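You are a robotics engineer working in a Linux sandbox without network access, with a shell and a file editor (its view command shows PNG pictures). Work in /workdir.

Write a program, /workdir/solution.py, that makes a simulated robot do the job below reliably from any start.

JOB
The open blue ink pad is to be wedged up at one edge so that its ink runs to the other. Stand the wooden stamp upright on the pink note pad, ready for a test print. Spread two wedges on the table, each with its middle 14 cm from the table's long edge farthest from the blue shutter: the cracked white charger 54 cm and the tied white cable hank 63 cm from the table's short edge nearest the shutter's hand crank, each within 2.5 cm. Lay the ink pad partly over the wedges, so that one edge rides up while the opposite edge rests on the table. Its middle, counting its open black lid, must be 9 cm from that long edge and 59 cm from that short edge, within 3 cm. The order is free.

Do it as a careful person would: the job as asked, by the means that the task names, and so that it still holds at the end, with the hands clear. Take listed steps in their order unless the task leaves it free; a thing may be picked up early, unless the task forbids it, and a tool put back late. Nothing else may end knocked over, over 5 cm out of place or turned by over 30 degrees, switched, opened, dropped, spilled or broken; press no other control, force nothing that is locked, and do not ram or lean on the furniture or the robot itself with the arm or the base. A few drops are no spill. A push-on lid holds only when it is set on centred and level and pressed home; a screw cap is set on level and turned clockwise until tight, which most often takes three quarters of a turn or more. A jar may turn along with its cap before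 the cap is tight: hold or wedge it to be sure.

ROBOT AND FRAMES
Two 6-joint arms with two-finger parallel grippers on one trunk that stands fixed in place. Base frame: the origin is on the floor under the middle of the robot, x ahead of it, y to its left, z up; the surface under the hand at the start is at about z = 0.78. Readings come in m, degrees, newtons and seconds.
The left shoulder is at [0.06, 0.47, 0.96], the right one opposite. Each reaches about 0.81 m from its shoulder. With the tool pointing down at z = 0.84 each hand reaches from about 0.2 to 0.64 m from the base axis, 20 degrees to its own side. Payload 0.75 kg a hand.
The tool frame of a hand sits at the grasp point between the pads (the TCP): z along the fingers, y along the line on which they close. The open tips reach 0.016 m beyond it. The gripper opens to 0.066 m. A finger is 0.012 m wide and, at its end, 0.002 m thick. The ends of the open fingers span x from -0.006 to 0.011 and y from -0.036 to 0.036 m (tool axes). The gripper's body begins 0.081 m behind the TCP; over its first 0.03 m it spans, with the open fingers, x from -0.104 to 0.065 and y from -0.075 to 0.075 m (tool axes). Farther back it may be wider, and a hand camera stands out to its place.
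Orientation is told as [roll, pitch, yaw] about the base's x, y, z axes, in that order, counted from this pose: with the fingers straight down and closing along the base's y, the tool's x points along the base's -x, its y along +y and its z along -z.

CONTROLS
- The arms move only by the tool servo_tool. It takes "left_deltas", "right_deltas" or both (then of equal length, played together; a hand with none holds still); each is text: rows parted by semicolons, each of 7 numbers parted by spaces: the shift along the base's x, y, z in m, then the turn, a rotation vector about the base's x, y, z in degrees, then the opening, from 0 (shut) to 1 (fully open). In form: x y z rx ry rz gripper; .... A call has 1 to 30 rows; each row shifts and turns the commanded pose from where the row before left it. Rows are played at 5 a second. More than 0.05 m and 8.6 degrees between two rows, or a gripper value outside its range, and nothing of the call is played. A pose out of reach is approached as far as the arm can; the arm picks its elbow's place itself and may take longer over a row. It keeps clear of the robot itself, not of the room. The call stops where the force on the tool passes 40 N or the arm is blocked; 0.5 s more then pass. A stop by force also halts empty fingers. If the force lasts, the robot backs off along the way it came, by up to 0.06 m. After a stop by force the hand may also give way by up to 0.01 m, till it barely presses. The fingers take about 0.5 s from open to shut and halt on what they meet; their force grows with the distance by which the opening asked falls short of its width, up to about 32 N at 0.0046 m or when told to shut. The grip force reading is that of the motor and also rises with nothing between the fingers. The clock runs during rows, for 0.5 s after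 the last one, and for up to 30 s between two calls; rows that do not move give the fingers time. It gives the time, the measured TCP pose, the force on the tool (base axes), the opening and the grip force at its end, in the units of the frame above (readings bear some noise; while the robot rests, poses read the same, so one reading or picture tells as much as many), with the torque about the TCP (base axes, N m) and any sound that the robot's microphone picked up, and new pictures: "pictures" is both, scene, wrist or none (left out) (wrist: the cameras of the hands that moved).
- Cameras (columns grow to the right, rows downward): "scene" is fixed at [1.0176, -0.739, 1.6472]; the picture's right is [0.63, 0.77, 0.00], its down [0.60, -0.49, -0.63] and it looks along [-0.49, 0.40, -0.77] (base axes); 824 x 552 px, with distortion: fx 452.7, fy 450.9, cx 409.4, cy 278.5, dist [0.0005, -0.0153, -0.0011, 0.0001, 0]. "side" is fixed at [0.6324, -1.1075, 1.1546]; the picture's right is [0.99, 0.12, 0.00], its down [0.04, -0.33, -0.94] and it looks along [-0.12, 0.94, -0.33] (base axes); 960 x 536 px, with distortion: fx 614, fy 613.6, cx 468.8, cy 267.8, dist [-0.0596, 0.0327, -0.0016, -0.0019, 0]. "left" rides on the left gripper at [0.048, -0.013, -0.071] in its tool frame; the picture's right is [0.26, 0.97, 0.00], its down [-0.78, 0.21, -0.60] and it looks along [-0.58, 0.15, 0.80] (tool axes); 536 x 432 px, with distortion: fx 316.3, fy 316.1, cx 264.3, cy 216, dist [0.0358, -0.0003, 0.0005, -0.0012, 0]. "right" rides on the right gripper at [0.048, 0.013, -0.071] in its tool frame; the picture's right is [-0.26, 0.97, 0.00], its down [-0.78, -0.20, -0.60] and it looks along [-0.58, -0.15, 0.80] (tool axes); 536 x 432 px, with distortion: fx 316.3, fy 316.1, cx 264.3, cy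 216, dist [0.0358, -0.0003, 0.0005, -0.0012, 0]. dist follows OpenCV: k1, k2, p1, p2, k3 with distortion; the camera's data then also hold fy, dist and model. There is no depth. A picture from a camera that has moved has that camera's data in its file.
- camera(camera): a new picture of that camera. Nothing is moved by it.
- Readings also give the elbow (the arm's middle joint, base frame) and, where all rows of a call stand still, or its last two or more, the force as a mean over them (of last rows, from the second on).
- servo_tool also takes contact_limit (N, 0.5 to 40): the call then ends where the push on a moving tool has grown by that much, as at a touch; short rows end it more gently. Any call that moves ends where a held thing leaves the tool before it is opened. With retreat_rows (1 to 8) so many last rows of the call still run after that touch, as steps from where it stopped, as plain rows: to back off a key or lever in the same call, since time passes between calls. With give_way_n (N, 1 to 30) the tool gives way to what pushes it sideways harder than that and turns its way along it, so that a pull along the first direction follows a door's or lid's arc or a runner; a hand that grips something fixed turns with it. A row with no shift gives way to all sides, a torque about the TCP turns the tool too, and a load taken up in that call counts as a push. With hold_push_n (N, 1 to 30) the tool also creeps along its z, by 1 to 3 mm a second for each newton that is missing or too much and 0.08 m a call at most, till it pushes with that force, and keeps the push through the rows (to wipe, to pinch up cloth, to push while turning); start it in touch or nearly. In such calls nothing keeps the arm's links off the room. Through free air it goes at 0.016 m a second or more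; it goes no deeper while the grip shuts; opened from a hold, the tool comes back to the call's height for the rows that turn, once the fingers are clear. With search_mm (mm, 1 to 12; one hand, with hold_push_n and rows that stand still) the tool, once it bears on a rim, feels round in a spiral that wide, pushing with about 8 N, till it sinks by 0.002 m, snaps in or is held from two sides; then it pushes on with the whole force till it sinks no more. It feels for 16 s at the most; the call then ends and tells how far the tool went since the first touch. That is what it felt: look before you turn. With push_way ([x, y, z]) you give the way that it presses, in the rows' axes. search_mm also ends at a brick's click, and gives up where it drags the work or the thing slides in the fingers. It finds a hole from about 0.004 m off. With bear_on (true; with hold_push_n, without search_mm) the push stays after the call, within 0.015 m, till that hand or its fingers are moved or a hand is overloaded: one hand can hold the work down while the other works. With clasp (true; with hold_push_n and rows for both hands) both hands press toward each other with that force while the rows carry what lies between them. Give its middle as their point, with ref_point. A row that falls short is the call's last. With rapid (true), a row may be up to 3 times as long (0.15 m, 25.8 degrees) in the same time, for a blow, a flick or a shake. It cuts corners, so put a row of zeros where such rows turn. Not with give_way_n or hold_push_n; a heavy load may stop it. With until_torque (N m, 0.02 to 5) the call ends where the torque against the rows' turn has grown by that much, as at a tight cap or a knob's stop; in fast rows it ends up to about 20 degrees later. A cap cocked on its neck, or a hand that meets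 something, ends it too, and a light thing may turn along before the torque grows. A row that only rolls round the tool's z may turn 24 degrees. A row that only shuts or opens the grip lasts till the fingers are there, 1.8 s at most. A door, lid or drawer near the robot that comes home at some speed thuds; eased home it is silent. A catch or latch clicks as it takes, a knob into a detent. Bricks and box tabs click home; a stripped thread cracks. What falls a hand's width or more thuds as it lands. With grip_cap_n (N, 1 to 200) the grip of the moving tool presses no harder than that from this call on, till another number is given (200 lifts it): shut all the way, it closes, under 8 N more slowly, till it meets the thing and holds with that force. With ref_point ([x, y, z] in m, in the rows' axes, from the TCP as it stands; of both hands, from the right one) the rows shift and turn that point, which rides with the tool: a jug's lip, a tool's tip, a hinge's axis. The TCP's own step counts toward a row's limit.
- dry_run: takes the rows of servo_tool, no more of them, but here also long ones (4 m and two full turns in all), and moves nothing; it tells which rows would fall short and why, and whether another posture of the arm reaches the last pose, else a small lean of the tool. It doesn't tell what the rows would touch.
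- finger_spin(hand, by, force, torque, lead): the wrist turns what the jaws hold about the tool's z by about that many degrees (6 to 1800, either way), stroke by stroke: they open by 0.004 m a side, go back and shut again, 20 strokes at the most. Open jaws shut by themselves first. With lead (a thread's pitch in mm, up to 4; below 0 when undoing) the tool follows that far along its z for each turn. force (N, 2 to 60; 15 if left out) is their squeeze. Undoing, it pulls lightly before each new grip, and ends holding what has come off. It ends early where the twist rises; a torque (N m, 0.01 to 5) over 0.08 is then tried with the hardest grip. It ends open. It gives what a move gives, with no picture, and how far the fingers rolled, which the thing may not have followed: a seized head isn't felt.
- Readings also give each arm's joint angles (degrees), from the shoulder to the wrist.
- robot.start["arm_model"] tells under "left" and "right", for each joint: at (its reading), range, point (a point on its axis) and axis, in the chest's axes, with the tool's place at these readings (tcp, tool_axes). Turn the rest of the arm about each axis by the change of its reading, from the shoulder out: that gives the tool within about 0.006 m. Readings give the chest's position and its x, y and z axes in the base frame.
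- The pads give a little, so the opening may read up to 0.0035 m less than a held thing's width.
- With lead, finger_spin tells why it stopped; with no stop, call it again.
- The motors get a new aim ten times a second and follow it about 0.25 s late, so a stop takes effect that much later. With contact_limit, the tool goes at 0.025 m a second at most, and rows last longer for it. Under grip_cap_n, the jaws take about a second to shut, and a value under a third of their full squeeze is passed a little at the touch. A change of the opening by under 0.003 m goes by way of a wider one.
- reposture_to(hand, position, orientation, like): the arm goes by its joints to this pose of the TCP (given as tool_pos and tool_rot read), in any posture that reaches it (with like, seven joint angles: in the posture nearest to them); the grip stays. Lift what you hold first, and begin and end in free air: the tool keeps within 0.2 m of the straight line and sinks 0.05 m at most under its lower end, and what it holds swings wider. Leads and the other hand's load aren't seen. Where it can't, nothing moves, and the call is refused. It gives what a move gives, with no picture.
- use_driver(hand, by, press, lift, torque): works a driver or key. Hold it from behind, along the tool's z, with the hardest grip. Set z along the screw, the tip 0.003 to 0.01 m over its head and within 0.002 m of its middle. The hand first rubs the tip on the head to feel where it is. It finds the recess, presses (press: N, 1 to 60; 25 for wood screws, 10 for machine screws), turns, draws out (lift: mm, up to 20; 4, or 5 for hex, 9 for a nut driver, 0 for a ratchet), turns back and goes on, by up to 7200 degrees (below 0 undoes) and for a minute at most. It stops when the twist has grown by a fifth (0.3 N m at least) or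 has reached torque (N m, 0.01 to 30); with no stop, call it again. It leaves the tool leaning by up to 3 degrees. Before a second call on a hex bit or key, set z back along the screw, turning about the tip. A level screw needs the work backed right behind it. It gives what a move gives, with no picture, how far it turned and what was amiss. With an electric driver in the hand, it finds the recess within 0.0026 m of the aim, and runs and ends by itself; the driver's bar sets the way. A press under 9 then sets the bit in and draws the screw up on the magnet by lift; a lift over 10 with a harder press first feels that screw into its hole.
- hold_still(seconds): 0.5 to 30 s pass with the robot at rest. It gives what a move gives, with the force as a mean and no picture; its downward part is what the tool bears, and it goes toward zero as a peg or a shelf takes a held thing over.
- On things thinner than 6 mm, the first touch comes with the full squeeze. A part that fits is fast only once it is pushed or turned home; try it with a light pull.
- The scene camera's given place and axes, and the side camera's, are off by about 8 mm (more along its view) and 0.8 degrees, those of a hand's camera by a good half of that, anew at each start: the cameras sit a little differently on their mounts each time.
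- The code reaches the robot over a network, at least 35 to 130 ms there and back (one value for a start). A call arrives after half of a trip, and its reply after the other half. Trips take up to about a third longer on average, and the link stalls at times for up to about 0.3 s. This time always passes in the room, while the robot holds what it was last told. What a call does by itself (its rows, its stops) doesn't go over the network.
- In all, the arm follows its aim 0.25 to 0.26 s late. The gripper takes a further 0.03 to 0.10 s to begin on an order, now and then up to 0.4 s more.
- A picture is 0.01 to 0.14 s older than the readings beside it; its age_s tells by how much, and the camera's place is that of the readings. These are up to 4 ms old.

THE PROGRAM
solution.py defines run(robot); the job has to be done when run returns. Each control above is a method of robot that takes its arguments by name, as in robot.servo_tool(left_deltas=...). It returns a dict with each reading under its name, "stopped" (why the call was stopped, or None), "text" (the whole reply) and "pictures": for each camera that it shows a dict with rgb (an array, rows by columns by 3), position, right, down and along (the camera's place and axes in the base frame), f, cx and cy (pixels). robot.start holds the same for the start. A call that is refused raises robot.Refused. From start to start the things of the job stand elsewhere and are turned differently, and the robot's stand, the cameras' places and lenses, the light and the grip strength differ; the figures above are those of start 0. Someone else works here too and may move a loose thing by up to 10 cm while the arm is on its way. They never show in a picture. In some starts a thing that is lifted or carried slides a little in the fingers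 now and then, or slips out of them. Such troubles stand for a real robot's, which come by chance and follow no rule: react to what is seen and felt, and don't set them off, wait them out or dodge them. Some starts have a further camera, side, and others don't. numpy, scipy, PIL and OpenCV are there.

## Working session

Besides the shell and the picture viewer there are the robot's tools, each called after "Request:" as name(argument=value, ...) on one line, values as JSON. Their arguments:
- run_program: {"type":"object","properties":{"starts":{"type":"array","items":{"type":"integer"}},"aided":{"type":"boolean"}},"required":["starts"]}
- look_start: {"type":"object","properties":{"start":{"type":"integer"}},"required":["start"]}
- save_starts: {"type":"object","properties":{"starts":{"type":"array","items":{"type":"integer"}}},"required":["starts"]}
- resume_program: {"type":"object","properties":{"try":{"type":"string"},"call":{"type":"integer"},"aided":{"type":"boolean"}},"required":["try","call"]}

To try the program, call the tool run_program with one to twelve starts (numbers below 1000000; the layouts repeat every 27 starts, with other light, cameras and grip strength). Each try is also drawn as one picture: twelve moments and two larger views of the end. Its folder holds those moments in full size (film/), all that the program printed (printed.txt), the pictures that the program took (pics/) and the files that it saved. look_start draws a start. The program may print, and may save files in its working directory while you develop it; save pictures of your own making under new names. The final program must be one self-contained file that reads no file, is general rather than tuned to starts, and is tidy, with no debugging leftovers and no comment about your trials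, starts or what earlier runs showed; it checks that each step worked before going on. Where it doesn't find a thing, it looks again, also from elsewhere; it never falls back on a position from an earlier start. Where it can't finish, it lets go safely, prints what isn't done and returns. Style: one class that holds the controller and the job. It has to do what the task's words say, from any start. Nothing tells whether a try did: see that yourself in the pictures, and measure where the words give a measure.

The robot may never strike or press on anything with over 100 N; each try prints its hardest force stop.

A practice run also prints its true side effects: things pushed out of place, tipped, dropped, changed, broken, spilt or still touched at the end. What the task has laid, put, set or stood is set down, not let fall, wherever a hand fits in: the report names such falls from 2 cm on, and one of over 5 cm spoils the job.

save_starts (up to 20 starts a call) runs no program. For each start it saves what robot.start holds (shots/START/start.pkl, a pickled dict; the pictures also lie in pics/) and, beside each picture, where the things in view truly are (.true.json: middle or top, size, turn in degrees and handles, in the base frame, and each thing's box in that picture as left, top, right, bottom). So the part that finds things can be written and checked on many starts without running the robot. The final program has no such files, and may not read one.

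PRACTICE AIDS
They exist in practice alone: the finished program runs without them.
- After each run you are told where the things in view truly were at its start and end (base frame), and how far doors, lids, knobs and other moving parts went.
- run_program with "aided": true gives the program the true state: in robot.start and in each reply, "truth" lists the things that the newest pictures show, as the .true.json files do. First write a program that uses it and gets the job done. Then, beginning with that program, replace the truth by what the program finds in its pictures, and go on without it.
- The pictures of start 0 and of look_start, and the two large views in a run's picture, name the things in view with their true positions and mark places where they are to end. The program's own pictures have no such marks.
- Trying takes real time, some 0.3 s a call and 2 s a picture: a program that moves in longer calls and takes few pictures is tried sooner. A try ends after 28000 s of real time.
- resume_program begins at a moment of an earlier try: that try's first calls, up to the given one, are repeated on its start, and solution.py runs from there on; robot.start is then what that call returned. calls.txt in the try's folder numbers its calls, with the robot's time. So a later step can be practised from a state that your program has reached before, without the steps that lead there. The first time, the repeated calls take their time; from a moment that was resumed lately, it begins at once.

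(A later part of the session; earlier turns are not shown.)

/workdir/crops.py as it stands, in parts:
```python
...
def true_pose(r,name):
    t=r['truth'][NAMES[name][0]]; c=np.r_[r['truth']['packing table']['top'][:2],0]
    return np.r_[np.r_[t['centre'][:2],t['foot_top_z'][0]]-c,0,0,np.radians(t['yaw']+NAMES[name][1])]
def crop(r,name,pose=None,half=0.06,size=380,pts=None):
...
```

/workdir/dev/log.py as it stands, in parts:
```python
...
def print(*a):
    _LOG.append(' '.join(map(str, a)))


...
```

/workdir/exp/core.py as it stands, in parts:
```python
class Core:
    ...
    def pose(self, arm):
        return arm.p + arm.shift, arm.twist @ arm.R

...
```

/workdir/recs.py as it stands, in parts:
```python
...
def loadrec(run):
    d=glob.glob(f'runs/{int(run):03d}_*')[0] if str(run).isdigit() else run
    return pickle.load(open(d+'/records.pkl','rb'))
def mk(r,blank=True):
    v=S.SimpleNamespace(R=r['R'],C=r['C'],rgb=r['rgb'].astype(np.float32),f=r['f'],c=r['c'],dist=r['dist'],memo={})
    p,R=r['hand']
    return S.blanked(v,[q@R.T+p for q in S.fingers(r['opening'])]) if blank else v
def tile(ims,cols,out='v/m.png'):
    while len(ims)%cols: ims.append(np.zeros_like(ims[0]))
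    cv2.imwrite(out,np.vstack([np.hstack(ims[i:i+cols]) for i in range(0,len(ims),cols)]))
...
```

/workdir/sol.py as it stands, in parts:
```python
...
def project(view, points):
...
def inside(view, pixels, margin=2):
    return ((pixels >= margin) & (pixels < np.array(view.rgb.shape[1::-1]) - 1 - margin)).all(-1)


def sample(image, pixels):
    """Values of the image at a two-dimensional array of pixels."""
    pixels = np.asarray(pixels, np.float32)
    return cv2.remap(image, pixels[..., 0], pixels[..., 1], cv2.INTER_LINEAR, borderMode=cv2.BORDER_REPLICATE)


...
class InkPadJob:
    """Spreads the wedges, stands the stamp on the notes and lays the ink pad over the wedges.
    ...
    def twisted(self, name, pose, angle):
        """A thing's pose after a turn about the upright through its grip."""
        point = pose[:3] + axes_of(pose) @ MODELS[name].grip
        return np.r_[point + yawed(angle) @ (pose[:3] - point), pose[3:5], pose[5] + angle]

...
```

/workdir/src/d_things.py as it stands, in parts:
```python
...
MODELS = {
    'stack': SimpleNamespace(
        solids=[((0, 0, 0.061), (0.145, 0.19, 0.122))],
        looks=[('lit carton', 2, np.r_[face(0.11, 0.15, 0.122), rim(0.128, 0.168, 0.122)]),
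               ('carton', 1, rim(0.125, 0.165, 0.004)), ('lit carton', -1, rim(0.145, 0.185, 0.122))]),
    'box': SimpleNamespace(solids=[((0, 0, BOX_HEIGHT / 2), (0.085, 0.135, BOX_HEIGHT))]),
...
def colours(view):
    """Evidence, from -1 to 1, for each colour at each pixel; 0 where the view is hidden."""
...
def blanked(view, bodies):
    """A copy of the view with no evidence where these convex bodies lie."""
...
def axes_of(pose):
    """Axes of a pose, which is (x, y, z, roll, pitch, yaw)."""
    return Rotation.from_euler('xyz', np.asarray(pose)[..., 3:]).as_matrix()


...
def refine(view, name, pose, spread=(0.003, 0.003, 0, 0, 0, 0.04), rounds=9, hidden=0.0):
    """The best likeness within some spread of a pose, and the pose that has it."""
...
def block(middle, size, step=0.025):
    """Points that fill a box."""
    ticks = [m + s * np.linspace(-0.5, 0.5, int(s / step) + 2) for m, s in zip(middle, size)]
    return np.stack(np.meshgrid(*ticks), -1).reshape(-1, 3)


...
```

```bash
cd /workdir && cat src/c_table.py; cat dev/log.py; cat recs.py crops.py t20.py t17.py
```

```text
# ---------------------------------------------------------------- the table as a reference

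GROUND = grid(0.006 - TABLE / 2, TABLE / 2 - 0.006, MAP_STEP, TABLE_Z)


def table_edge(view, axis, sign, reach):
    """Pixels along one edge of the table top, sought within reach of where the view expects it."""
    along = np.linspace(-0.48, 0.48, 160) * TABLE[1 - axis]
    across = np.arange(-reach - 0.04, reach + 0.015, 0.001)
    points = np.full((len(along), len(across), 3), TABLE_Z)
    points[..., axis] = sign * (TABLE[axis] / 2 + across)
    points[..., 1 - axis] = along[:, None]
    pixels = project(view, points)
    seen = inside(view, pixels)
    strip = cv2.blur(sample(tones(view), pixels), (1, 3))
    change = np.linalg.norm((strip - np.median(strip[:, :30], 1)[:, None]) / (0.45, 0.10, 0.16), axis=2)
    off_table = cv2.blur(np.clip(2 * change - 0.8, 0, 1), (11, 1))
    gain = (np.roll(off_table, -6, 1) - 1.5 * np.roll(off_table, 6, 1)).clip(0)
    gain *= np.roll(seen, -6, 1) & np.roll(seen, 12, 1) & (abs(across) <= reach)
    rows, best, line = np.arange(len(along)), 4.0, None
    for slope in np.linspace(-0.8, 0.8, 51) * reach:
        columns = np.arange(len(across)) + np.round(slope * along / 0.001).astype(int)[:, None]
        columns = columns.clip(0, len(across) - 1)
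        total = np.take_along_axis(gain, columns, 1).sum(0)
        if total.max() > best:
            best, line = total.max(), columns[:, total.argmax()]
    if line is None:
        return np.zeros((0, 2))
    near = (line[:, None] + np.arange(-5, 6)).clip(0, len(across) - 1)
    colour = np.exp(strip[..., :1]) * (strip * (0, 1, 1) + (1, 0, 0))
    steep = np.take_along_axis(np.linalg.norm(np.gradient(colour, axis=1), axis=2), near, 1)
    weight = (steep - 0.5 * steep.max(1, keepdims=True)).clip(1e-9)
    edge = (pixels[rows[:, None], near] * weight[..., None]).sum(1) / weight.sum(1)[:, None]
    return edge[gain[rows, line] > 0.4]


def find_table(view):
    """The view re-posed in the table's frame, and that frame's origin in the base frame; None without a table."""
    step = 0.004
    ground = grid((0.0, -0.95), (1.3, 0.95), step, TABLE_Z)
    pixels = project(view, ground)
    top, seen = sample(tones(view), pixels), inside(view, pixels)
    wood = np.median(top[seen & (abs(ground[..., 0] - 0.6) < 0.2) & (abs(ground[..., 1]) < 0.4)], 0)
    like = np.exp(-0.5 * (((top - wood) / (0.7, 0.08, 0.14)) ** 2).sum(2))
    window = tuple(int(n) for n in TABLE[::-1] / step)
    cover = cv2.boxFilter(np.where(seen, like - 0.45, 0), -1, window, borderType=cv2.BORDER_CONSTANT)
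    x = np.r_[np.zeros(4), ground[np.unravel_index(cover.argmax(), cover.shape)][:2]]

    def posed(x):
        return moved(view, turn(x[:3]) @ view.R, view.C - (x[4], x[5], x[3]))

    def misses(x):
        e = [on_plane(posed(x), edge, TABLE_Z)[:, axis] * sign - TABLE[axis] / 2 for axis, sign, edge in edges]
        e = np.concatenate(e) / 0.002
        return np.r_[0.3 * e / (1 + e * e) ** 0.25, x[:3] / 0.012, x[3] / 0.008]

    for reach in (0.07, 0.03, 0.012):
        edges = [(axis, sign, table_edge(posed(x), axis, sign, reach)) for axis in (0, 1) for sign in (-1, 1)]
        edges = [edge for edge in edges if len(edge[2]) > 5]
        if len(edges) < 3:
            return None
        x = least_squares(misses, x, x_scale=0.01).x
    return posed(x), np.r_[x[4:], 0]


def wood_tones(view, blur=0.6):
    """Tones counted from those of the bare table top in this view."""
    if 'wood' not in view.memo:
        pixels = project(view, GROUND[::2, ::2])
        tone = sample(tones(view), pixels)[inside(view, pixels)]
        if len(tone) < 50:
            tone = tones(view).reshape(-1, 3)
        view.memo['wood'] = np.median(tone[tone[:, 2] > np.percentile(tone[:, 2], 90) - 0.15], 0)
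    return tones(view, blur) - view.memo['wood']


def top_view(view, ground):
    """Log brightness of the table top as if seen from above, and a mask of where it is bare wood."""
    if 'bare' not in view.memo:
        tone = wood_tones(view, 1.0)
        bare = ((tone > (-0.9, -0.09, -0.15)) & (tone < (0.55, 0.2, 0.25))).all(2)
        view.memo['bare'] = cv2.erode(bare.astype(np.float32), np.ones((5, 5)))
        view.memo['levels'] = [tones(view, blur)[..., 0].copy() for blur in (0.3, 1.0, 2.0, 4.0)]
    pixels = project(view, ground).astype(np.float32)
    a, b = np.gradient(pixels, axis=(0, 1))
    level = np.log2(np.sqrt(abs(a[..., 0] * b[..., 1] - a[..., 1] * b[..., 0])).clip(1, 8))
    light = sum(sample(image, pixels) * (1 - abs(level - k)).clip(0) for k, image in enumerate(view.memo['levels']))
    steep = np.linalg.norm(ground - view.C, axis=2) < 3.2 * (view.C[2] - TABLE_Z)
    return light, ((sample(view.memo['bare'], pixels) > 0.99) & inside(view, pixels) & steep).astype(np.float32)


def grain(light, mask, fine, coarse):
    """The wood's grain between two scales, freed of shading and contrast."""
    def smooth(image, sigma):
        return cv2.GaussianBlur(image * mask, (0, 0), sigma) / (cv2.GaussianBlur(mask, (0, 0), sigma) + 1e-4)

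    band = smooth(light, fine) - smooth(light, coarse)
    return band / np.sqrt(smooth(band * band, 2 * coarse) + 0.008 ** 2)


def locate(view, table_map, pivot, doubt):
    """The view's true pose, from matching the grain that it shows with the table's map; None without a match.

    The given pose is doubted by doubt = (radians, metres), with turns taken about the pivot.
    """
    i, j = np.nonzero(top_view(view, GROUND[::4, ::4])[1])
    if len(i) < 60:
        return None
    window = np.s_[max(4 * i.min() - 30, 0):4 * i.max() + 30, max(4 * j.min() - 30, 0):4 * j.max() + 30]
    ground, map_light, map_mask = GROUND[window], table_map[0][window], table_map[1][window]
    prior = np.diag(np.repeat(doubt, 3) ** -2.0)

    def posed(x):
        return moved(view, turn(x[:3]) @ view.R, pivot + turn(x[:3]) @ (view.C - pivot) + x[3:])

    def flow(x, points, ways):
        """How far the points on the table shift in the given ways with each part of the pose."""
        sight = points - posed(x).C
        normal = np.c_[ways, -(ways * sight[:, :2]).sum(1) / sight[:, 2]]
        return np.c_[np.cross(points - pivot - x[3:], normal), normal]

    def match_patches(x):
        light, mask = top_view(posed(x), ground)
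        seen, known = grain(light, mask, 1.2, 6) * mask, np.pad(grain(map_light, map_mask, 1.2, 6) * map_mask, 32)
        stride, points, shifts = int(np.clip(np.sqrt(mask.sum() / 120), 6, 20)), [], []
        for i in range(0, seen.shape[0] - 32, stride):
            for j in range(0, seen.shape[1] - 40, stride):
                if mask[i:i + 32, j:j + 40].mean() > 0.5:
                    fit = cv2.matchTemplate(known[i:i + 96, j:j + 104], seen[i:i + 32, j:j + 40], cv2.TM_CCORR)
                    points.append(ground[i + 16, j + 20])
                    shifts.append(np.unravel_index(fit.argmax(), fit.shape))
        if len(points) < 4:
            return x
        spread = np.array([0.002, 0.004])
        shifts = (np.array(shifts) - 32) * MAP_STEP / spread
        slopes = np.stack([flow(x, np.array(points), np.tile(way, (len(points), 1))) for way in np.eye(2) / spread], 1)
        random, trials = np.random.default_rng(0), []
        for _ in range(150):
            use = random.choice(len(points), 2, replace=False)
            for _ in range(3):
                J = slopes[use].reshape(-1, 6)
                step = np.linalg.solve(J.T @ J + prior, J.T @ shifts[use].ravel() - prior @ x)
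                miss = np.linalg.norm(slopes @ step - shifts, axis=1)
                use = miss < 2.5
            trials.append((np.exp(-miss ** 2 / 4).sum() - 0.1 * (x + step) @ prior @ (x + step), x + step))
        return max(trials, key=first)[1]

    def align(x, fine, coarse):
        light, mask = top_view(posed(x), ground)
        mask *= map_mask
        use = cv2.erode(mask, np.ones((3, 3))) > 0
        use[::2] = False
        if use.sum() < 400:
            return x, 0.0
        seen, known = grain(light, mask, fine, coarse)[use], grain(map_light, mask, fine, coarse)
        layers, sight = [known, *np.gradient(known, MAP_STEP)], (ground[use] - posed(x).C) @ posed(x).R
        for _ in range(8):
            now = posed(x)
            along = sight @ now.R.T
            hits = now.C + along * ((TABLE_Z - now.C[2]) / along[:, 2])[:, None]
            cells = (hits[:, :2] - ground[0, 0, :2]).T / MAP_STEP
            found = np.stack([map_coordinates(layer, cells, order=1) for layer in layers], 1)
            J, miss = flow(x, hits, found[:, 1:]), seen - found[:, 0]
            weight = 1 / (1 + (miss / 0.8) ** 2) / (10 * fine ** 2)
            x = x + 1.3 * np.linalg.solve(J.T @ (J * weight[:, None]) + prior, J.T @ (weight * miss) - prior @ x)
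        return x, np.corrcoef(seen, found[:, 0])[0, 1]

    for spin in (None, 0.0, 0.07, -0.07):
        x = np.zeros(6) if spin is None else match_patches(np.r_[0, 0, spin, 0, 0, 0])
        for fine, coarse in ((2.5, 10), (1.2, 6), (1.2, 6)):
            x, likeness = align(x, fine, coarse)
        view.memo['likeness'] = likeness
        if likeness > (0.8 if spin is None else 0.7) and x @ prior @ x < 60:
            return posed(x)
    return None


def fit_outline(image, outline, upward, doubt, reaches):
    """The parameters x with which the pixels outline(x) lie on the image's edges, and the share of them that does.

    The image rises across each edge in the way given by upward.
    """
    x = np.zeros(len(doubt))
    for reach in reaches:
        probes = outline(x)[:, None] + np.arange(-reach, reach, 0.25)[:, None] * upward[:, None]
        rise = np.gradient(sample(image, probes), axis=1)
        weight = (rise - 0.6 * rise.max(1, keepdims=True)).clip(1e-9)[..., None]
        edges = (probes * weight).sum(1) / weight.sum(1)

        def misses(x):
            e = ((outline(x) - edges) * upward).sum(1) / 0.5
            return np.r_[0.5 * e / (1 + e * e) ** 0.25, x / doubt]

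        x = least_squares(misses, x, x_scale=doubt).x
    return x, (abs(misses(x)[:len(upward)]) < 0.6).mean()


def outline_normals(view, lines):
    way = np.gradient(project(view, lines), axis=1)
    return way[..., ::-1] * (1, -1) / np.linalg.norm(way, axis=2, keepdims=True)


def find_mount(view, opening):
    """A hand camera's true pose in the tool frame, from the outline of the open fingers; None if it is unclear."""
    corner_a, corner_b = np.array([0.0084, opening / 2 + 0.0004, 0.0169]), np.array([-0.0018, opening / 2, 0.0161])
    outline = [(corner_a + (0.0051, 0.0106, -0.025), corner_a), (corner_a, corner_b),
               (corner_b, corner_b + (-0.0137, 0.0036, -0.04))]
    share = np.linspace(0.08, 0.92, 24)[:, None]
    lines = np.array([(a + share * (b - a)) * (1, side, 1) for side in (-1, 1) for a, b in outline])
    outward = (outline_normals(view, lines) * np.repeat([1, -1], 3)[:, None, None]).reshape(-1, 2)
    points = lines.reshape(-1, 3)
    slope = np.dstack(np.gradient(tones(view, 2.0)[..., 0])[::-1]).clip(-0.08, 0.08)
    steps = np.arange(-0.012, 0.0121, 0.001)
    shifts = np.stack(np.meshgrid(steps, steps, 1.4 * steps), -1).reshape(-1, 1, 3) @ view.R.T
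    shift = shifts[(sample(slope, project(view, points - shifts)) * outward).sum((1, 2)).argmax(), 0]

    def posed(x):
        return moved(view, turn(x[:3]) @ view.R, view.C + shift + x[3:])

    x, share = fit_outline(np.exp(tones(view)[..., 0]), lambda x: project(posed(x), points), outward,
                           np.repeat([0.006, 0.004], 3), (5, 2.5))
    return posed(x) if share > 0.8 else None


# ======== DEV
import pickle, time as _time
_NAMES = {'pad': ('ink pad', 0), 'notes': ('sticky notes', 0), 'stamp': ('rubber stamp', 0),
          'charger': ('cracked wall charger', -90), 'hank': ('tied cable hank', 90)}


_LOG = []
_print = print


def print(*a):
    _LOG.append(' '.join(map(str, a)))


class Spy:
    def __init__(self, robot):
        self._r, self.start, self.Refused = robot, robot.start, robot.Refused
        self.truth, self.n, self.last, self.t = {}, 0, robot.start, 0.0
        self.note(robot.start)

    def note(self, reply):
        self.last = reply
        self.t = reply.get('time_s', self.t)
        for t in reply.get('truth') or []:
            self.truth[t['name']] = t

    def __getattr__(self, name):
        def call(**kw):
            reply = getattr(self._r, name)(**kw)
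            self.n += 1
            self.note(reply)
            if reply.get('stopped'):
                print(f'  [{self.n}] STOP', reply['stopped'])
            for line in reply.get('text', '').split('\n'):
                if 'sound' in line or 'thud' in line:
                    print(f'  [{self.n}]', line[:150])
            return reply
        return call


_locate = locate
_LIKE = [0]
VERBOSE = False


def locate(view, *a):
    r = _locate(view, *a)
    _LIKE[0] = view.memo.get('likeness', 0) * (1 if r else -1)
    return r


class Dev(InkPadJob):
    records = []

    def say(self, *a):
        print(f'[{self.robot.n} {self.robot.t:.0f}s]', *a)

    def fmt(self, name, pose):
        if pose is None:
            return 'None'
        mid = pose[:3] + axes_of(pose) @ (0, 0, {'pad': .008, 'notes': .005, 'stamp': .039, 'charger': .013, 'hank': .008}.get(name, 0))
        s = '%.0f %.0f %.0f r%.0f p%.0f y%.0f' % (*(1000 * (mid - TABLE_Z * UP)), *np.degrees(pose[3:5]), (np.degrees(pose[5]) + 180) % 360 - 180)
        t = self.robot.truth.get(_NAMES.get(name, ('', 0))[0])
        if t and 'packing table' in self.robot.truth:
            c = np.array(t['centre']) - np.r_[self.robot.truth['packing table']['top'][:2], 0]
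            s += ' | err %.0f %.0f %.0f y%.0f tilt%s' % (*(1000 * (mid - c)), (np.degrees(pose[5]) - t['yaw'] - _NAMES[name][1] + 180) % 360 - 180, t['tilt'])
        return s

    def spot(self, view, name, hiders, near=None, rests=None, trust=0.0):
        known = self.poses.get(name)
        pose = super().spot(view, name, hiders, near, rests, trust)
        hand = view.rgb.shape[1] < 700
        if hand or pose is None or (known is not None and self.shift(name, known, pose) > 0.008):
            v = blanked(view, [body for other in hiders if other in self.poses and other not in (name, 'notes') and (name, other) != ('pad', 'box') for body in bodies(other, self.poses[other])])
            at = pose if pose is not None else known
            fits = [likeness(v, name, at[None], hidden=h)[0] for h in (0, UNSEEN)] if at is not None else [0, 0]
            self.say('  spot', 'hand' if hand else 'scene', name, '%.2f/%.2f' % tuple(fits), self.fmt(name, pose), 'loc %.2f' % _LIKE[0] if hand else '')
        return pose

    def hand_view(self, arm, *a, **k):
        _LIKE[0] = 0
        view = super().hand_view(arm, *a, **k)
        self.records.append(dict(n=self.robot.n, arm=arm.name, R=view.R, C=view.C, rgb=view.rgb.astype(np.uint8), f=view.f, c=view.c, dist=view.dist,
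                                 hand=self.hand(arm), opening=arm.opening, poses={k: v.copy() for k, v in self.poses.items()}, truth=dict(self.robot.truth),
                                 like=_LIKE[0], q=arm.q, read=(arm.p, arm.R), load=arm.load and vars(arm.load)))
        return view

    def score(self):
        self.robot.camera(camera='scene')
        T = self.robot.truth
        if 'packing table' not in T:
            return
        at = {k: np.array(T[n]['centre']) - np.r_[T['packing table']['top'][:2], TABLE_Z] for k, (n, _) in _NAMES.items() if n in T}
        out = ['%s %.0f,%.0f z%.0f t%s y%.0f' % (k, *(1000 * (at[k][:2] - (TARGETS[k] if k in TARGETS else at['notes'][:2]))), 1000 * at[k][2], T[_NAMES[k][0]]['tilt'], T[_NAMES[k][0]]['yaw'] + _NAMES[k][1])
               for k in ('charger', 'hank', 'stamp', 'pad') if k in at]
        print('SCORE', ' | '.join(out))

    def survey(self):
        first = not self.poses
        super().survey()
        self.say('survey', '; '.join(f'{n} {self.fmt(n, self.poses.get(n))}' for n in _NAMES if first or n in self.undone()), 'undone', self.undone())

    def move(self, arm, *poses, **k):
        super().move(arm, *poses, **k)
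        p, R = self.hand(arm)
        e, a = 1000 * (p - poses[-1][0]), np.degrees(turn_between(poses[-1][1], R))
        if VERBOSE or np.linalg.norm(e) > 14 or np.linalg.norm(a) > 4:
            self.say('    move', arm.name, np.round(1000 * poses[-1][0]), 'err', np.round(e), np.round(a, 1), 'q', np.round(np.degrees(arm.q)),
                     'want', np.round(np.degrees(self.posture(arm, *poses[-1]))), 'F', self.robot.last.get(arm.name + '_ft_force'), 'o %.4f' % arm.opening)

    def pick(self, arm, name, p, R, skew):
        self.say('pick', name, arm.name, 'skew %.0f' % np.degrees(skew), 'lean %.0f roll %.0f' % (np.degrees(np.arccos(-R[2, 2])), np.degrees(np.arcsin(R[2, 1]))), np.round(np.degrees(self.posture(arm, p, R))))
        super().pick(arm, name, p, R, skew)
        self.say('  held %.4f' % arm.opening)

    def put(self, arm, name, goal):
        self.say('put', name, self.fmt(name, goal).split('|')[0])
        super().put(arm, name, goal)

    def let_go(self, arm, opening):
        self.say('  let go from %.4f' % arm.opening, 'F', self.robot.last.get(arm.name + '_ft_force'))
        super().let_go(arm, opening)


def run(robot):
    job = Dev(Spy(robot))
    t = _time.process_time()
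    try:
        job.run()
    finally:
        print('cpu %.0f s, robot %.0f s, calls %d' % (_time.process_time() - t, job.robot.t, job.robot.n))
        job.score()
        open('log.txt', 'w').write('\n'.join(_LOG) + '\n')
        _print('\n'.join(line[:150] for line in _LOG if line[0] not in '[ ' or 'STOP' in line or 'thud' in line)[-900:])
        pickle.dump(dict(records=job.records, centre=job.centre, scene=job.scene and (job.scene.R, job.scene.C), map=job.map), open('records.pkl', 'wb'))
import pickle,sys,glob,numpy as np,cv2
import sol as S
def loadrec(run):
    d=glob.glob(f'runs/{int(run):03d}_*')[0] if str(run).isdigit() else run
    return pickle.load(open(d+'/records.pkl','rb'))
def mk(r,blank=True):
    v=S.SimpleNamespace(R=r['R'],C=r['C'],rgb=r['rgb'].astype(np.float32),f=r['f'],c=r['c'],dist=r['dist'],memo={})
    p,R=r['hand']
    return S.blanked(v,[q@R.T+p for q in S.fingers(r['opening'])]) if blank else v
def tile(ims,cols,out='v/m.png'):
    while len(ims)%cols: ims.append(np.zeros_like(ims[0]))
    cv2.imwrite(out,np.vstack([np.hstack(ims[i:i+cols]) for i in range(0,len(ims),cols)]))
def show(r,label=''):
    im=np.ascontiguousarray((255*(r['rgb'][...,::-1]/255.)**.7).astype(np.uint8))
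    cv2.putText(im,f"{r['n']} {r['arm']} o{r['opening']:.4f} L{r['like']:.2f} {label}",(5,20),0,.6,(0,255,255),1)
    return im
if __name__=='__main__':
    D=loadrec(sys.argv[1]); a,b=int(sys.argv[2]),int(sys.argv[3])
    ims=[show(r) for r in D['records'] if a<=r['n']<=b]
    tile(ims,min(len(ims),int(sys.argv[4]) if len(sys.argv)>4 else 3))
import recs, numpy as np, sol as S, cv2, sys
NAMES={'pad':('ink pad',0),'notes':('sticky notes',0),'stamp':('rubber stamp',0),'charger':('cracked wall charger',-90),'hank':('tied cable hank',90)}
def true_pose(r,name):
    t=r['truth'][NAMES[name][0]]; c=np.r_[r['truth']['packing table']['top'][:2],0]
    return np.r_[np.r_[t['centre'][:2],t['foot_top_z'][0]]-c,0,0,np.radians(t['yaw']+NAMES[name][1])]
def crop(r,name,pose=None,half=0.06,size=380,pts=None):
    v=recs.mk(r); pose=true_pose(r,name) if pose is None else pose
    c=S.project(v,pose[:3]+(0,0,.012)); d=np.linalg.norm(pose[:3]-v.C); h=half/d*316
    M=np.array([[size/2/h,0,size/2-c[0]*size/2/h],[0,size/2/h,size/2-c[1]*size/2/h]])
    im=cv2.warpAffine(np.ascontiguousarray((255*(r['rgb'][...,::-1]/255.)**.7).astype(np.uint8)),M,(size,size),flags=cv2.INTER_CUBIC)
    if pts is not None:
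        for q in S.project(v,pts@S.axes_of(pose).T+pose[:3]):
            cv2.circle(im,tuple(int(x) for x in M@np.r_[q,1]),1,(0,0,255),-1)
    cv2.putText(im,f"{r['n']}",(5,20),0,.6,(0,255,255),1)
    return im
if __name__=='__main__':
    ims=[]
    for s,ns in ((1,(8,10,25,75)),(7,(8,24,78)),(10,(59,75,81,94,113)),(5,(8,21,70))):
        D=recs.loadrec(f'runs/015_start{s}')
        for r in D['records']:
            if r['n'] in ns: ims.append(crop(r,'charger',pts=np.r_[S.MODELS['charger'].looks[-1][2],S.rim(0.052,0.046,0.026,-0.009)]))
    recs.tile(ims,5)
import recs, numpy as np, sol as S, glob, sys
from crops import true_pose, crop
ims=[]; out=[]
for run in sorted(glob.glob('runs/01[05]_*'))+sys.argv[1:]:
    D=recs.loadrec(run)
    for r in D['records']:
        if r['load'] or r['like']<.7 or 'cracked wall charger' not in r['truth']: continue
        v=recs.mk(r); t=true_pose(r,'charger')
        if 'pad' in r['poses'] and np.linalg.norm(r['poses']['pad'][:2]-t[:2])<.12: continue
        if not S.inside(v,S.project(v,t[:3]),60) or np.linalg.norm(t[:3]-v.C)>.3: continue
        f0,p0=S.refine(v,'charger',t)
        if f0<.3: continue
        fs=[]
        for a in (np.pi,np.pi/2,-np.pi/2):
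            fs.append(S.refine(v,'charger',S.InkPadJob.twisted(None,'charger',p0,a))[0])
        out.append(f0-max(fs))
        print(run[5:],r['n'],'%.2f'%f0,np.round(f0-np.array(fs),2),np.round(1000*(p0-t)[:2]),'%.0f'%np.degrees(p0[5]-t[5]))
        if len(ims)<15 and r['n']%2: ims.append(crop(r,'charger',p0,pts=S.MODELS['charger'].looks[-1][2]))
recs.tile(ims,5); print(np.sort(np.round(out,2)))
import numpy as np, pickle, time, sys
import sol as S
from geo import load
class Rb: pass
NAMES={'pad':('ink pad',0),'notes':('sticky notes',0),'stamp':('rubber stamp',0),'charger':('cracked wall charger',-90),'hank':('tied cable hank',90)}
def setup(s):
    d,T=load(s); r=Rb(); r.start=d
    j=S.InkPadJob(r); j.centre=np.r_[T['packing table']['top'][:2],0]
    for k,(n,dy) in NAMES.items():
        t=T[n]; j.poses[k]=np.r_[np.r_[t['centre'][:2],t['foot_top_z'][0]]-j.centre,0,0,np.radians(t['yaw']+dy)]
    j.poses['box']=np.r_[j.poses['pad'][:2],.78,0,0,0]
    j.poses['stack']=np.array([.093,-.321,.78,0,0,.05])
    return j
if __name__=='__main__':
  for s in (range(int(sys.argv[1]),int(sys.argv[2])) if len(sys.argv)==3 else map(int,sys.argv[1].split(','))):
    j=setup(s); t=time.time(); log=[]
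    def transfer(plan,goals):
        p,R,sk=plan.pick; a=plan.arm; st=j.twisted(plan.name,j.poses[plan.name],sk)
        ch=S.axes_of(plan.goal)@S.axes_of(st).T
        p2,R2=ch@(p-st[:3])+plan.goal[:3],ch@R
        q=np.degrees(j.posture(a,p,R)); q2=np.degrees(j.posture(a,p2,R2))
        log.append(f"{plan.name[:3]}{'*' if goals!=j.goals else ''} {a.name[0]} c{plan.cost:.1f} lean{np.degrees(np.arccos(-R[2,2])):.0f} roll{np.degrees(np.arcsin(R[2,1])):.0f} sk{np.degrees(sk):.0f} J3 {q[2]:.0f}/{q2[2]:.0f} J6 {q[5]:.0f}/{q2[5]:.0f} yaw{np.degrees(plan.goal[5]):.0f}")
        j.poses[plan.name]=plan.goal
    j.transfer=transfer
    for k in range(8):
        if not j.undone() or not j.step(): break
    print(s,' | '.join(log),j.undone(),round(time.time()-t,1),flush=True)
```

```bash
cd /workdir && ls runs | tail -30 && cat > t21.py <<'EOF'
import recs, numpy as np, sol as S, glob, sys, cv2
from crops import true_pose, crop
PR=S.MODELS['charger'].looks[-1][2]
PR=np.r_[np.linspace((0.023,-0.0095,0.013),(0.034,-0.0095,0.013),6),np.linspace((0.023,0.011,0.013),(0.032,0.018,0.013),6)]
def prong(v,pose):
    body=S.block((-0.009,0,0.013),(0.056,0.05,0.03))@S.axes_of(pose).T+pose[:3]
    b=S.blanked(v,[body])
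    px=S.project(v,PR@S.axes_of(pose).T+pose[:3])[None]
    return (S.sample(S.colours(b)['metal'],px)*S.inside(v,px)).mean()
ims=[]; out=[]
for run in sorted(glob.glob('runs/01[05]_*'))+sys.argv[1:]:
    D=recs.loadrec(run)
    for r in D['records']:
        if r['load'] or r['like']<.7 or 'cracked wall charger' not in r['truth']: continue
        v=recs.mk(r); t=true_pose(r,'charger')
        if 'pad' in r['poses'] and np.linalg.norm(r['poses']['pad'][:2]-t[:2])<.12: continue
        if not S.inside(v,S.project(v,t[:3]),60) or np.linalg.norm(t[:3]-v.C)>.3: continue
        f0,p0=S.refine(v,'charger',t)
        if f0<.3: continue
        fs=[];ps=[prong(v,p0)]
        for a in (np.pi,np.pi/2,-np.pi/2):
            f,p=S.refine(v,'charger',S.InkPadJob.twisted(None,'charger',p0,a)); fs.append(f); ps.append(prong(v,p))
        out.append(ps[0]-max(ps[1:]))
        print(run[5:],r['n'],'%.2f'%f0,np.round(f0-np.array(fs),2),np.round(ps,2),np.round(1000*(p0-t)[:2]),'%.0f'%np.degrees(p0[5]-t[5]))
        if len(ims)<15 and out[-1]<0.6: ims.append(crop(r,'charger',p0,pts=PR))
if ims: recs.tile(ims,5)
print(np.sort(np.round(out,2)))
EOF
python3 t21.py
```

```text
003_start8
004_start7
005_start7
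006_start7
007_start7
008_start7
009_start7
010_start7
011_start4
011_start7
012_start1
012_start2
012_start4
012_start7
013_start1
013_start7
014_start1
014_start7
015_start1
015_start10
015_start5
015_start7
010_start7 8 0.91 [0.24 0.38 0.38] [ 0.5  -1.   -0.82 -1.  ] [-2. -1.] 1
010_start7 10 0.52 [-0.02  0.24  0.17] [ 0.    0.22 -1.   -0.03] [ 3. -3.] -2
010_start7 17 0.91 [0.25 0.4  0.4 ] [ 0.5  -1.   -0.79 -1.  ] [-2. -1.] 2
010_start7 19 0.54 [-0.    0.26  0.19] [ 0.    0.14 -1.   -0.08] [ 3. -3.] -1
010_start7 26 0.91 [0.24 0.39 0.39] [ 0.5  -1.   -0.77 -1.  ] [-1. -1.] 1
010_start7 28 0.55 [0.   0.27 0.19] [ 0.    0.14 -1.   -0.03] [ 3. -2.] -0
010_start7 35 0.91 [0.24 0.39 0.39] [ 0.48 -0.98 -0.77 -1.  ] [-2. -1.] 1
010_start7 37 0.51 [0.01 0.25 0.16] [ 0.    0.2  -1.   -0.04] [ 3. -3.] -1
010_start7 44 0.91 [0.25 0.38 0.38] [ 0.51 -1.   -0.83 -1.  ] [-2. -1.] 2
010_start7 46 0.57 [0.01 0.27 0.19] [ 0.    0.08 -1.   -0.07] [ 3. -2.] -2
010_start7 60 0.91 [0.25 0.37 0.34] [ 0.3  -0.7  -0.83 -0.42] [-2. -3.] -1
010_start7 64 0.81 [0.23 0.35 0.32] [ 0.84 -1.   -0.97 -0.55] [-2. -1.] 1
010_start7 73 0.84 [0.21 0.36 0.34] [ 0.   -0.39 -0.7  -0.35] [-2. -3.] -0
010_start7 92 0.87 [0.23 0.38 0.38] [ 0.02 -0.46 -1.   -0.5 ] [-2. -2.] -2
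010_start7 118 0.77 [0.24 0.28 0.17] [ 0.86 -0.89 -0.67  0.  ] [-2. -1.] -1
015_start1 8 0.86 [0.1  0.36 0.36] [ 0.41 -0.5  -0.95 -0.49] [-2. -1.] 3
015_start1 10 0.63 [-0.06  0.28  0.28] [-0.1   0.   -0.58 -1.  ] [-1. -0.] 4
015_start1 25 0.80 [0.08 0.26 0.41] [ 0.52 -0.19 -0.08 -0.58] [-0. -1.] 2
015_start1 29 0.81 [0.24 0.22 0.37] [ 0.94 -1.    0.   -0.64] [-0.  1.] -0
015_start1 31 0.73 [0.16 0.29 0.27] [ 0.29 -0.86 -0.83 -0.83] [0. 1.] -0
015_start1 48 0.79 [0.23 0.27 0.35] [ 0.89 -0.98 -0.13 -0.68] [ 0. -1.] 2
015_start1 75 0.65 [0.24 0.21 0.34] [ 0.96 -0.99  0.   -0.57] [-0.  0.] 1
015_start10 59 0.90 [0.24 0.15 0.3 ] [ 0.96 -1.    0.    0.16] [-2. -0.] -0
015_start10 61 0.77 [0.23 0.   0.13] [ 0.25 -1.    0.    0.  ] [0. 0.] 1
015_start10 75 0.91 [0.15 0.28 0.42] [ 0.71 -0.49 -0.08 -0.58] [ 0. -3.] 2
015_start10 79 0.69 [0.24 0.31 0.31] [ 0.5  -0.92 -0.46 -1.  ] [ 0. -1.] 0
015_start10 81 0.80 [0.23 0.35 0.35] [ 0.62 -0.94 -0.64 -1.  ] [-0. -1.] 1
015_start10 83 0.78 [0.23 0.37 0.37] [ 0.74 -0.98 -0.67 -1.  ] [-1. -0.] 0
015_start10 113 0.82 [0.22 0.34 0.34] [ 0.58 -0.97 -0.52 -1.  ] [-0. -1.] 2
015_start10 117 0.62 [0.18 0.18 0.17] [ 0.5  -0.98  0.    0.26] [-0. -3.] 1
015_start5 10 0.73 [0.13 0.06 0.12] [ 0.96 -0.33  0.    0.  ] [-0. -0.] 4
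015_start5 21 0.90 [-0.03  0.39  0.4 ] [-0.03  0.   -1.   -1.  ] [-2. -1.] 2
015_start5 25 0.89 [-0.03  0.39  0.39] [ 0.03  0.   -1.   -0.95] [-1. -2.] 1
015_start5 27 0.56 [0.02 0.16 0.14] [-0.05  0.   -0.17  0.  ] [-2. -1.] 3
015_start5 52 0.84 [0.21 0.34 0.33] [ 0.82 -0.42 -0.79 -1.  ] [-1. -0.] 2
015_start5 97 0.65 [0.24 0.17 0.29] [ 0.84 -0.87  0.   -0.51] [-1. -0.] 2
015_start7 8 0.87 [0.24 0.4  0.4 ] [ 0.47 -0.83 -0.96 -1.  ] [-2. -1.] 1
015_start7 10 0.56 [-0.    0.24  0.17] [ 0.    0.11 -1.   -0.05] [ 3. -3.] -1
015_start7 28 0.79 [0.24 0.31 0.29] [ 0.67 -1.   -0.83 -0.43] [-1. -1.] -0
015_start7 51 0.84 [0.24 0.34 0.32] [ 0.67 -1.   -0.83 -0.5 ] [-1. -1.] -0
015_start7 78 0.68 [0.24 0.3  0.18] [ 0.83 -1.   -0.53  0.  ] [-1. -2.] -1
[-0.22 -0.2  -0.14 -0.14 -0.11 -0.1  -0.08 -0.05 -0.03  0.03  0.24  0.25
  0.35  0.48  0.61  0.72  0.79  0.8   0.83  0.84  0.86  0.9   0.94  0.96
  0.96  0.96  1.03  1.1   1.1   1.12  1.17  1.24  1.24  1.26  1.27  1.29
  1.3   1.32  1.34  1.39  1.41]
```

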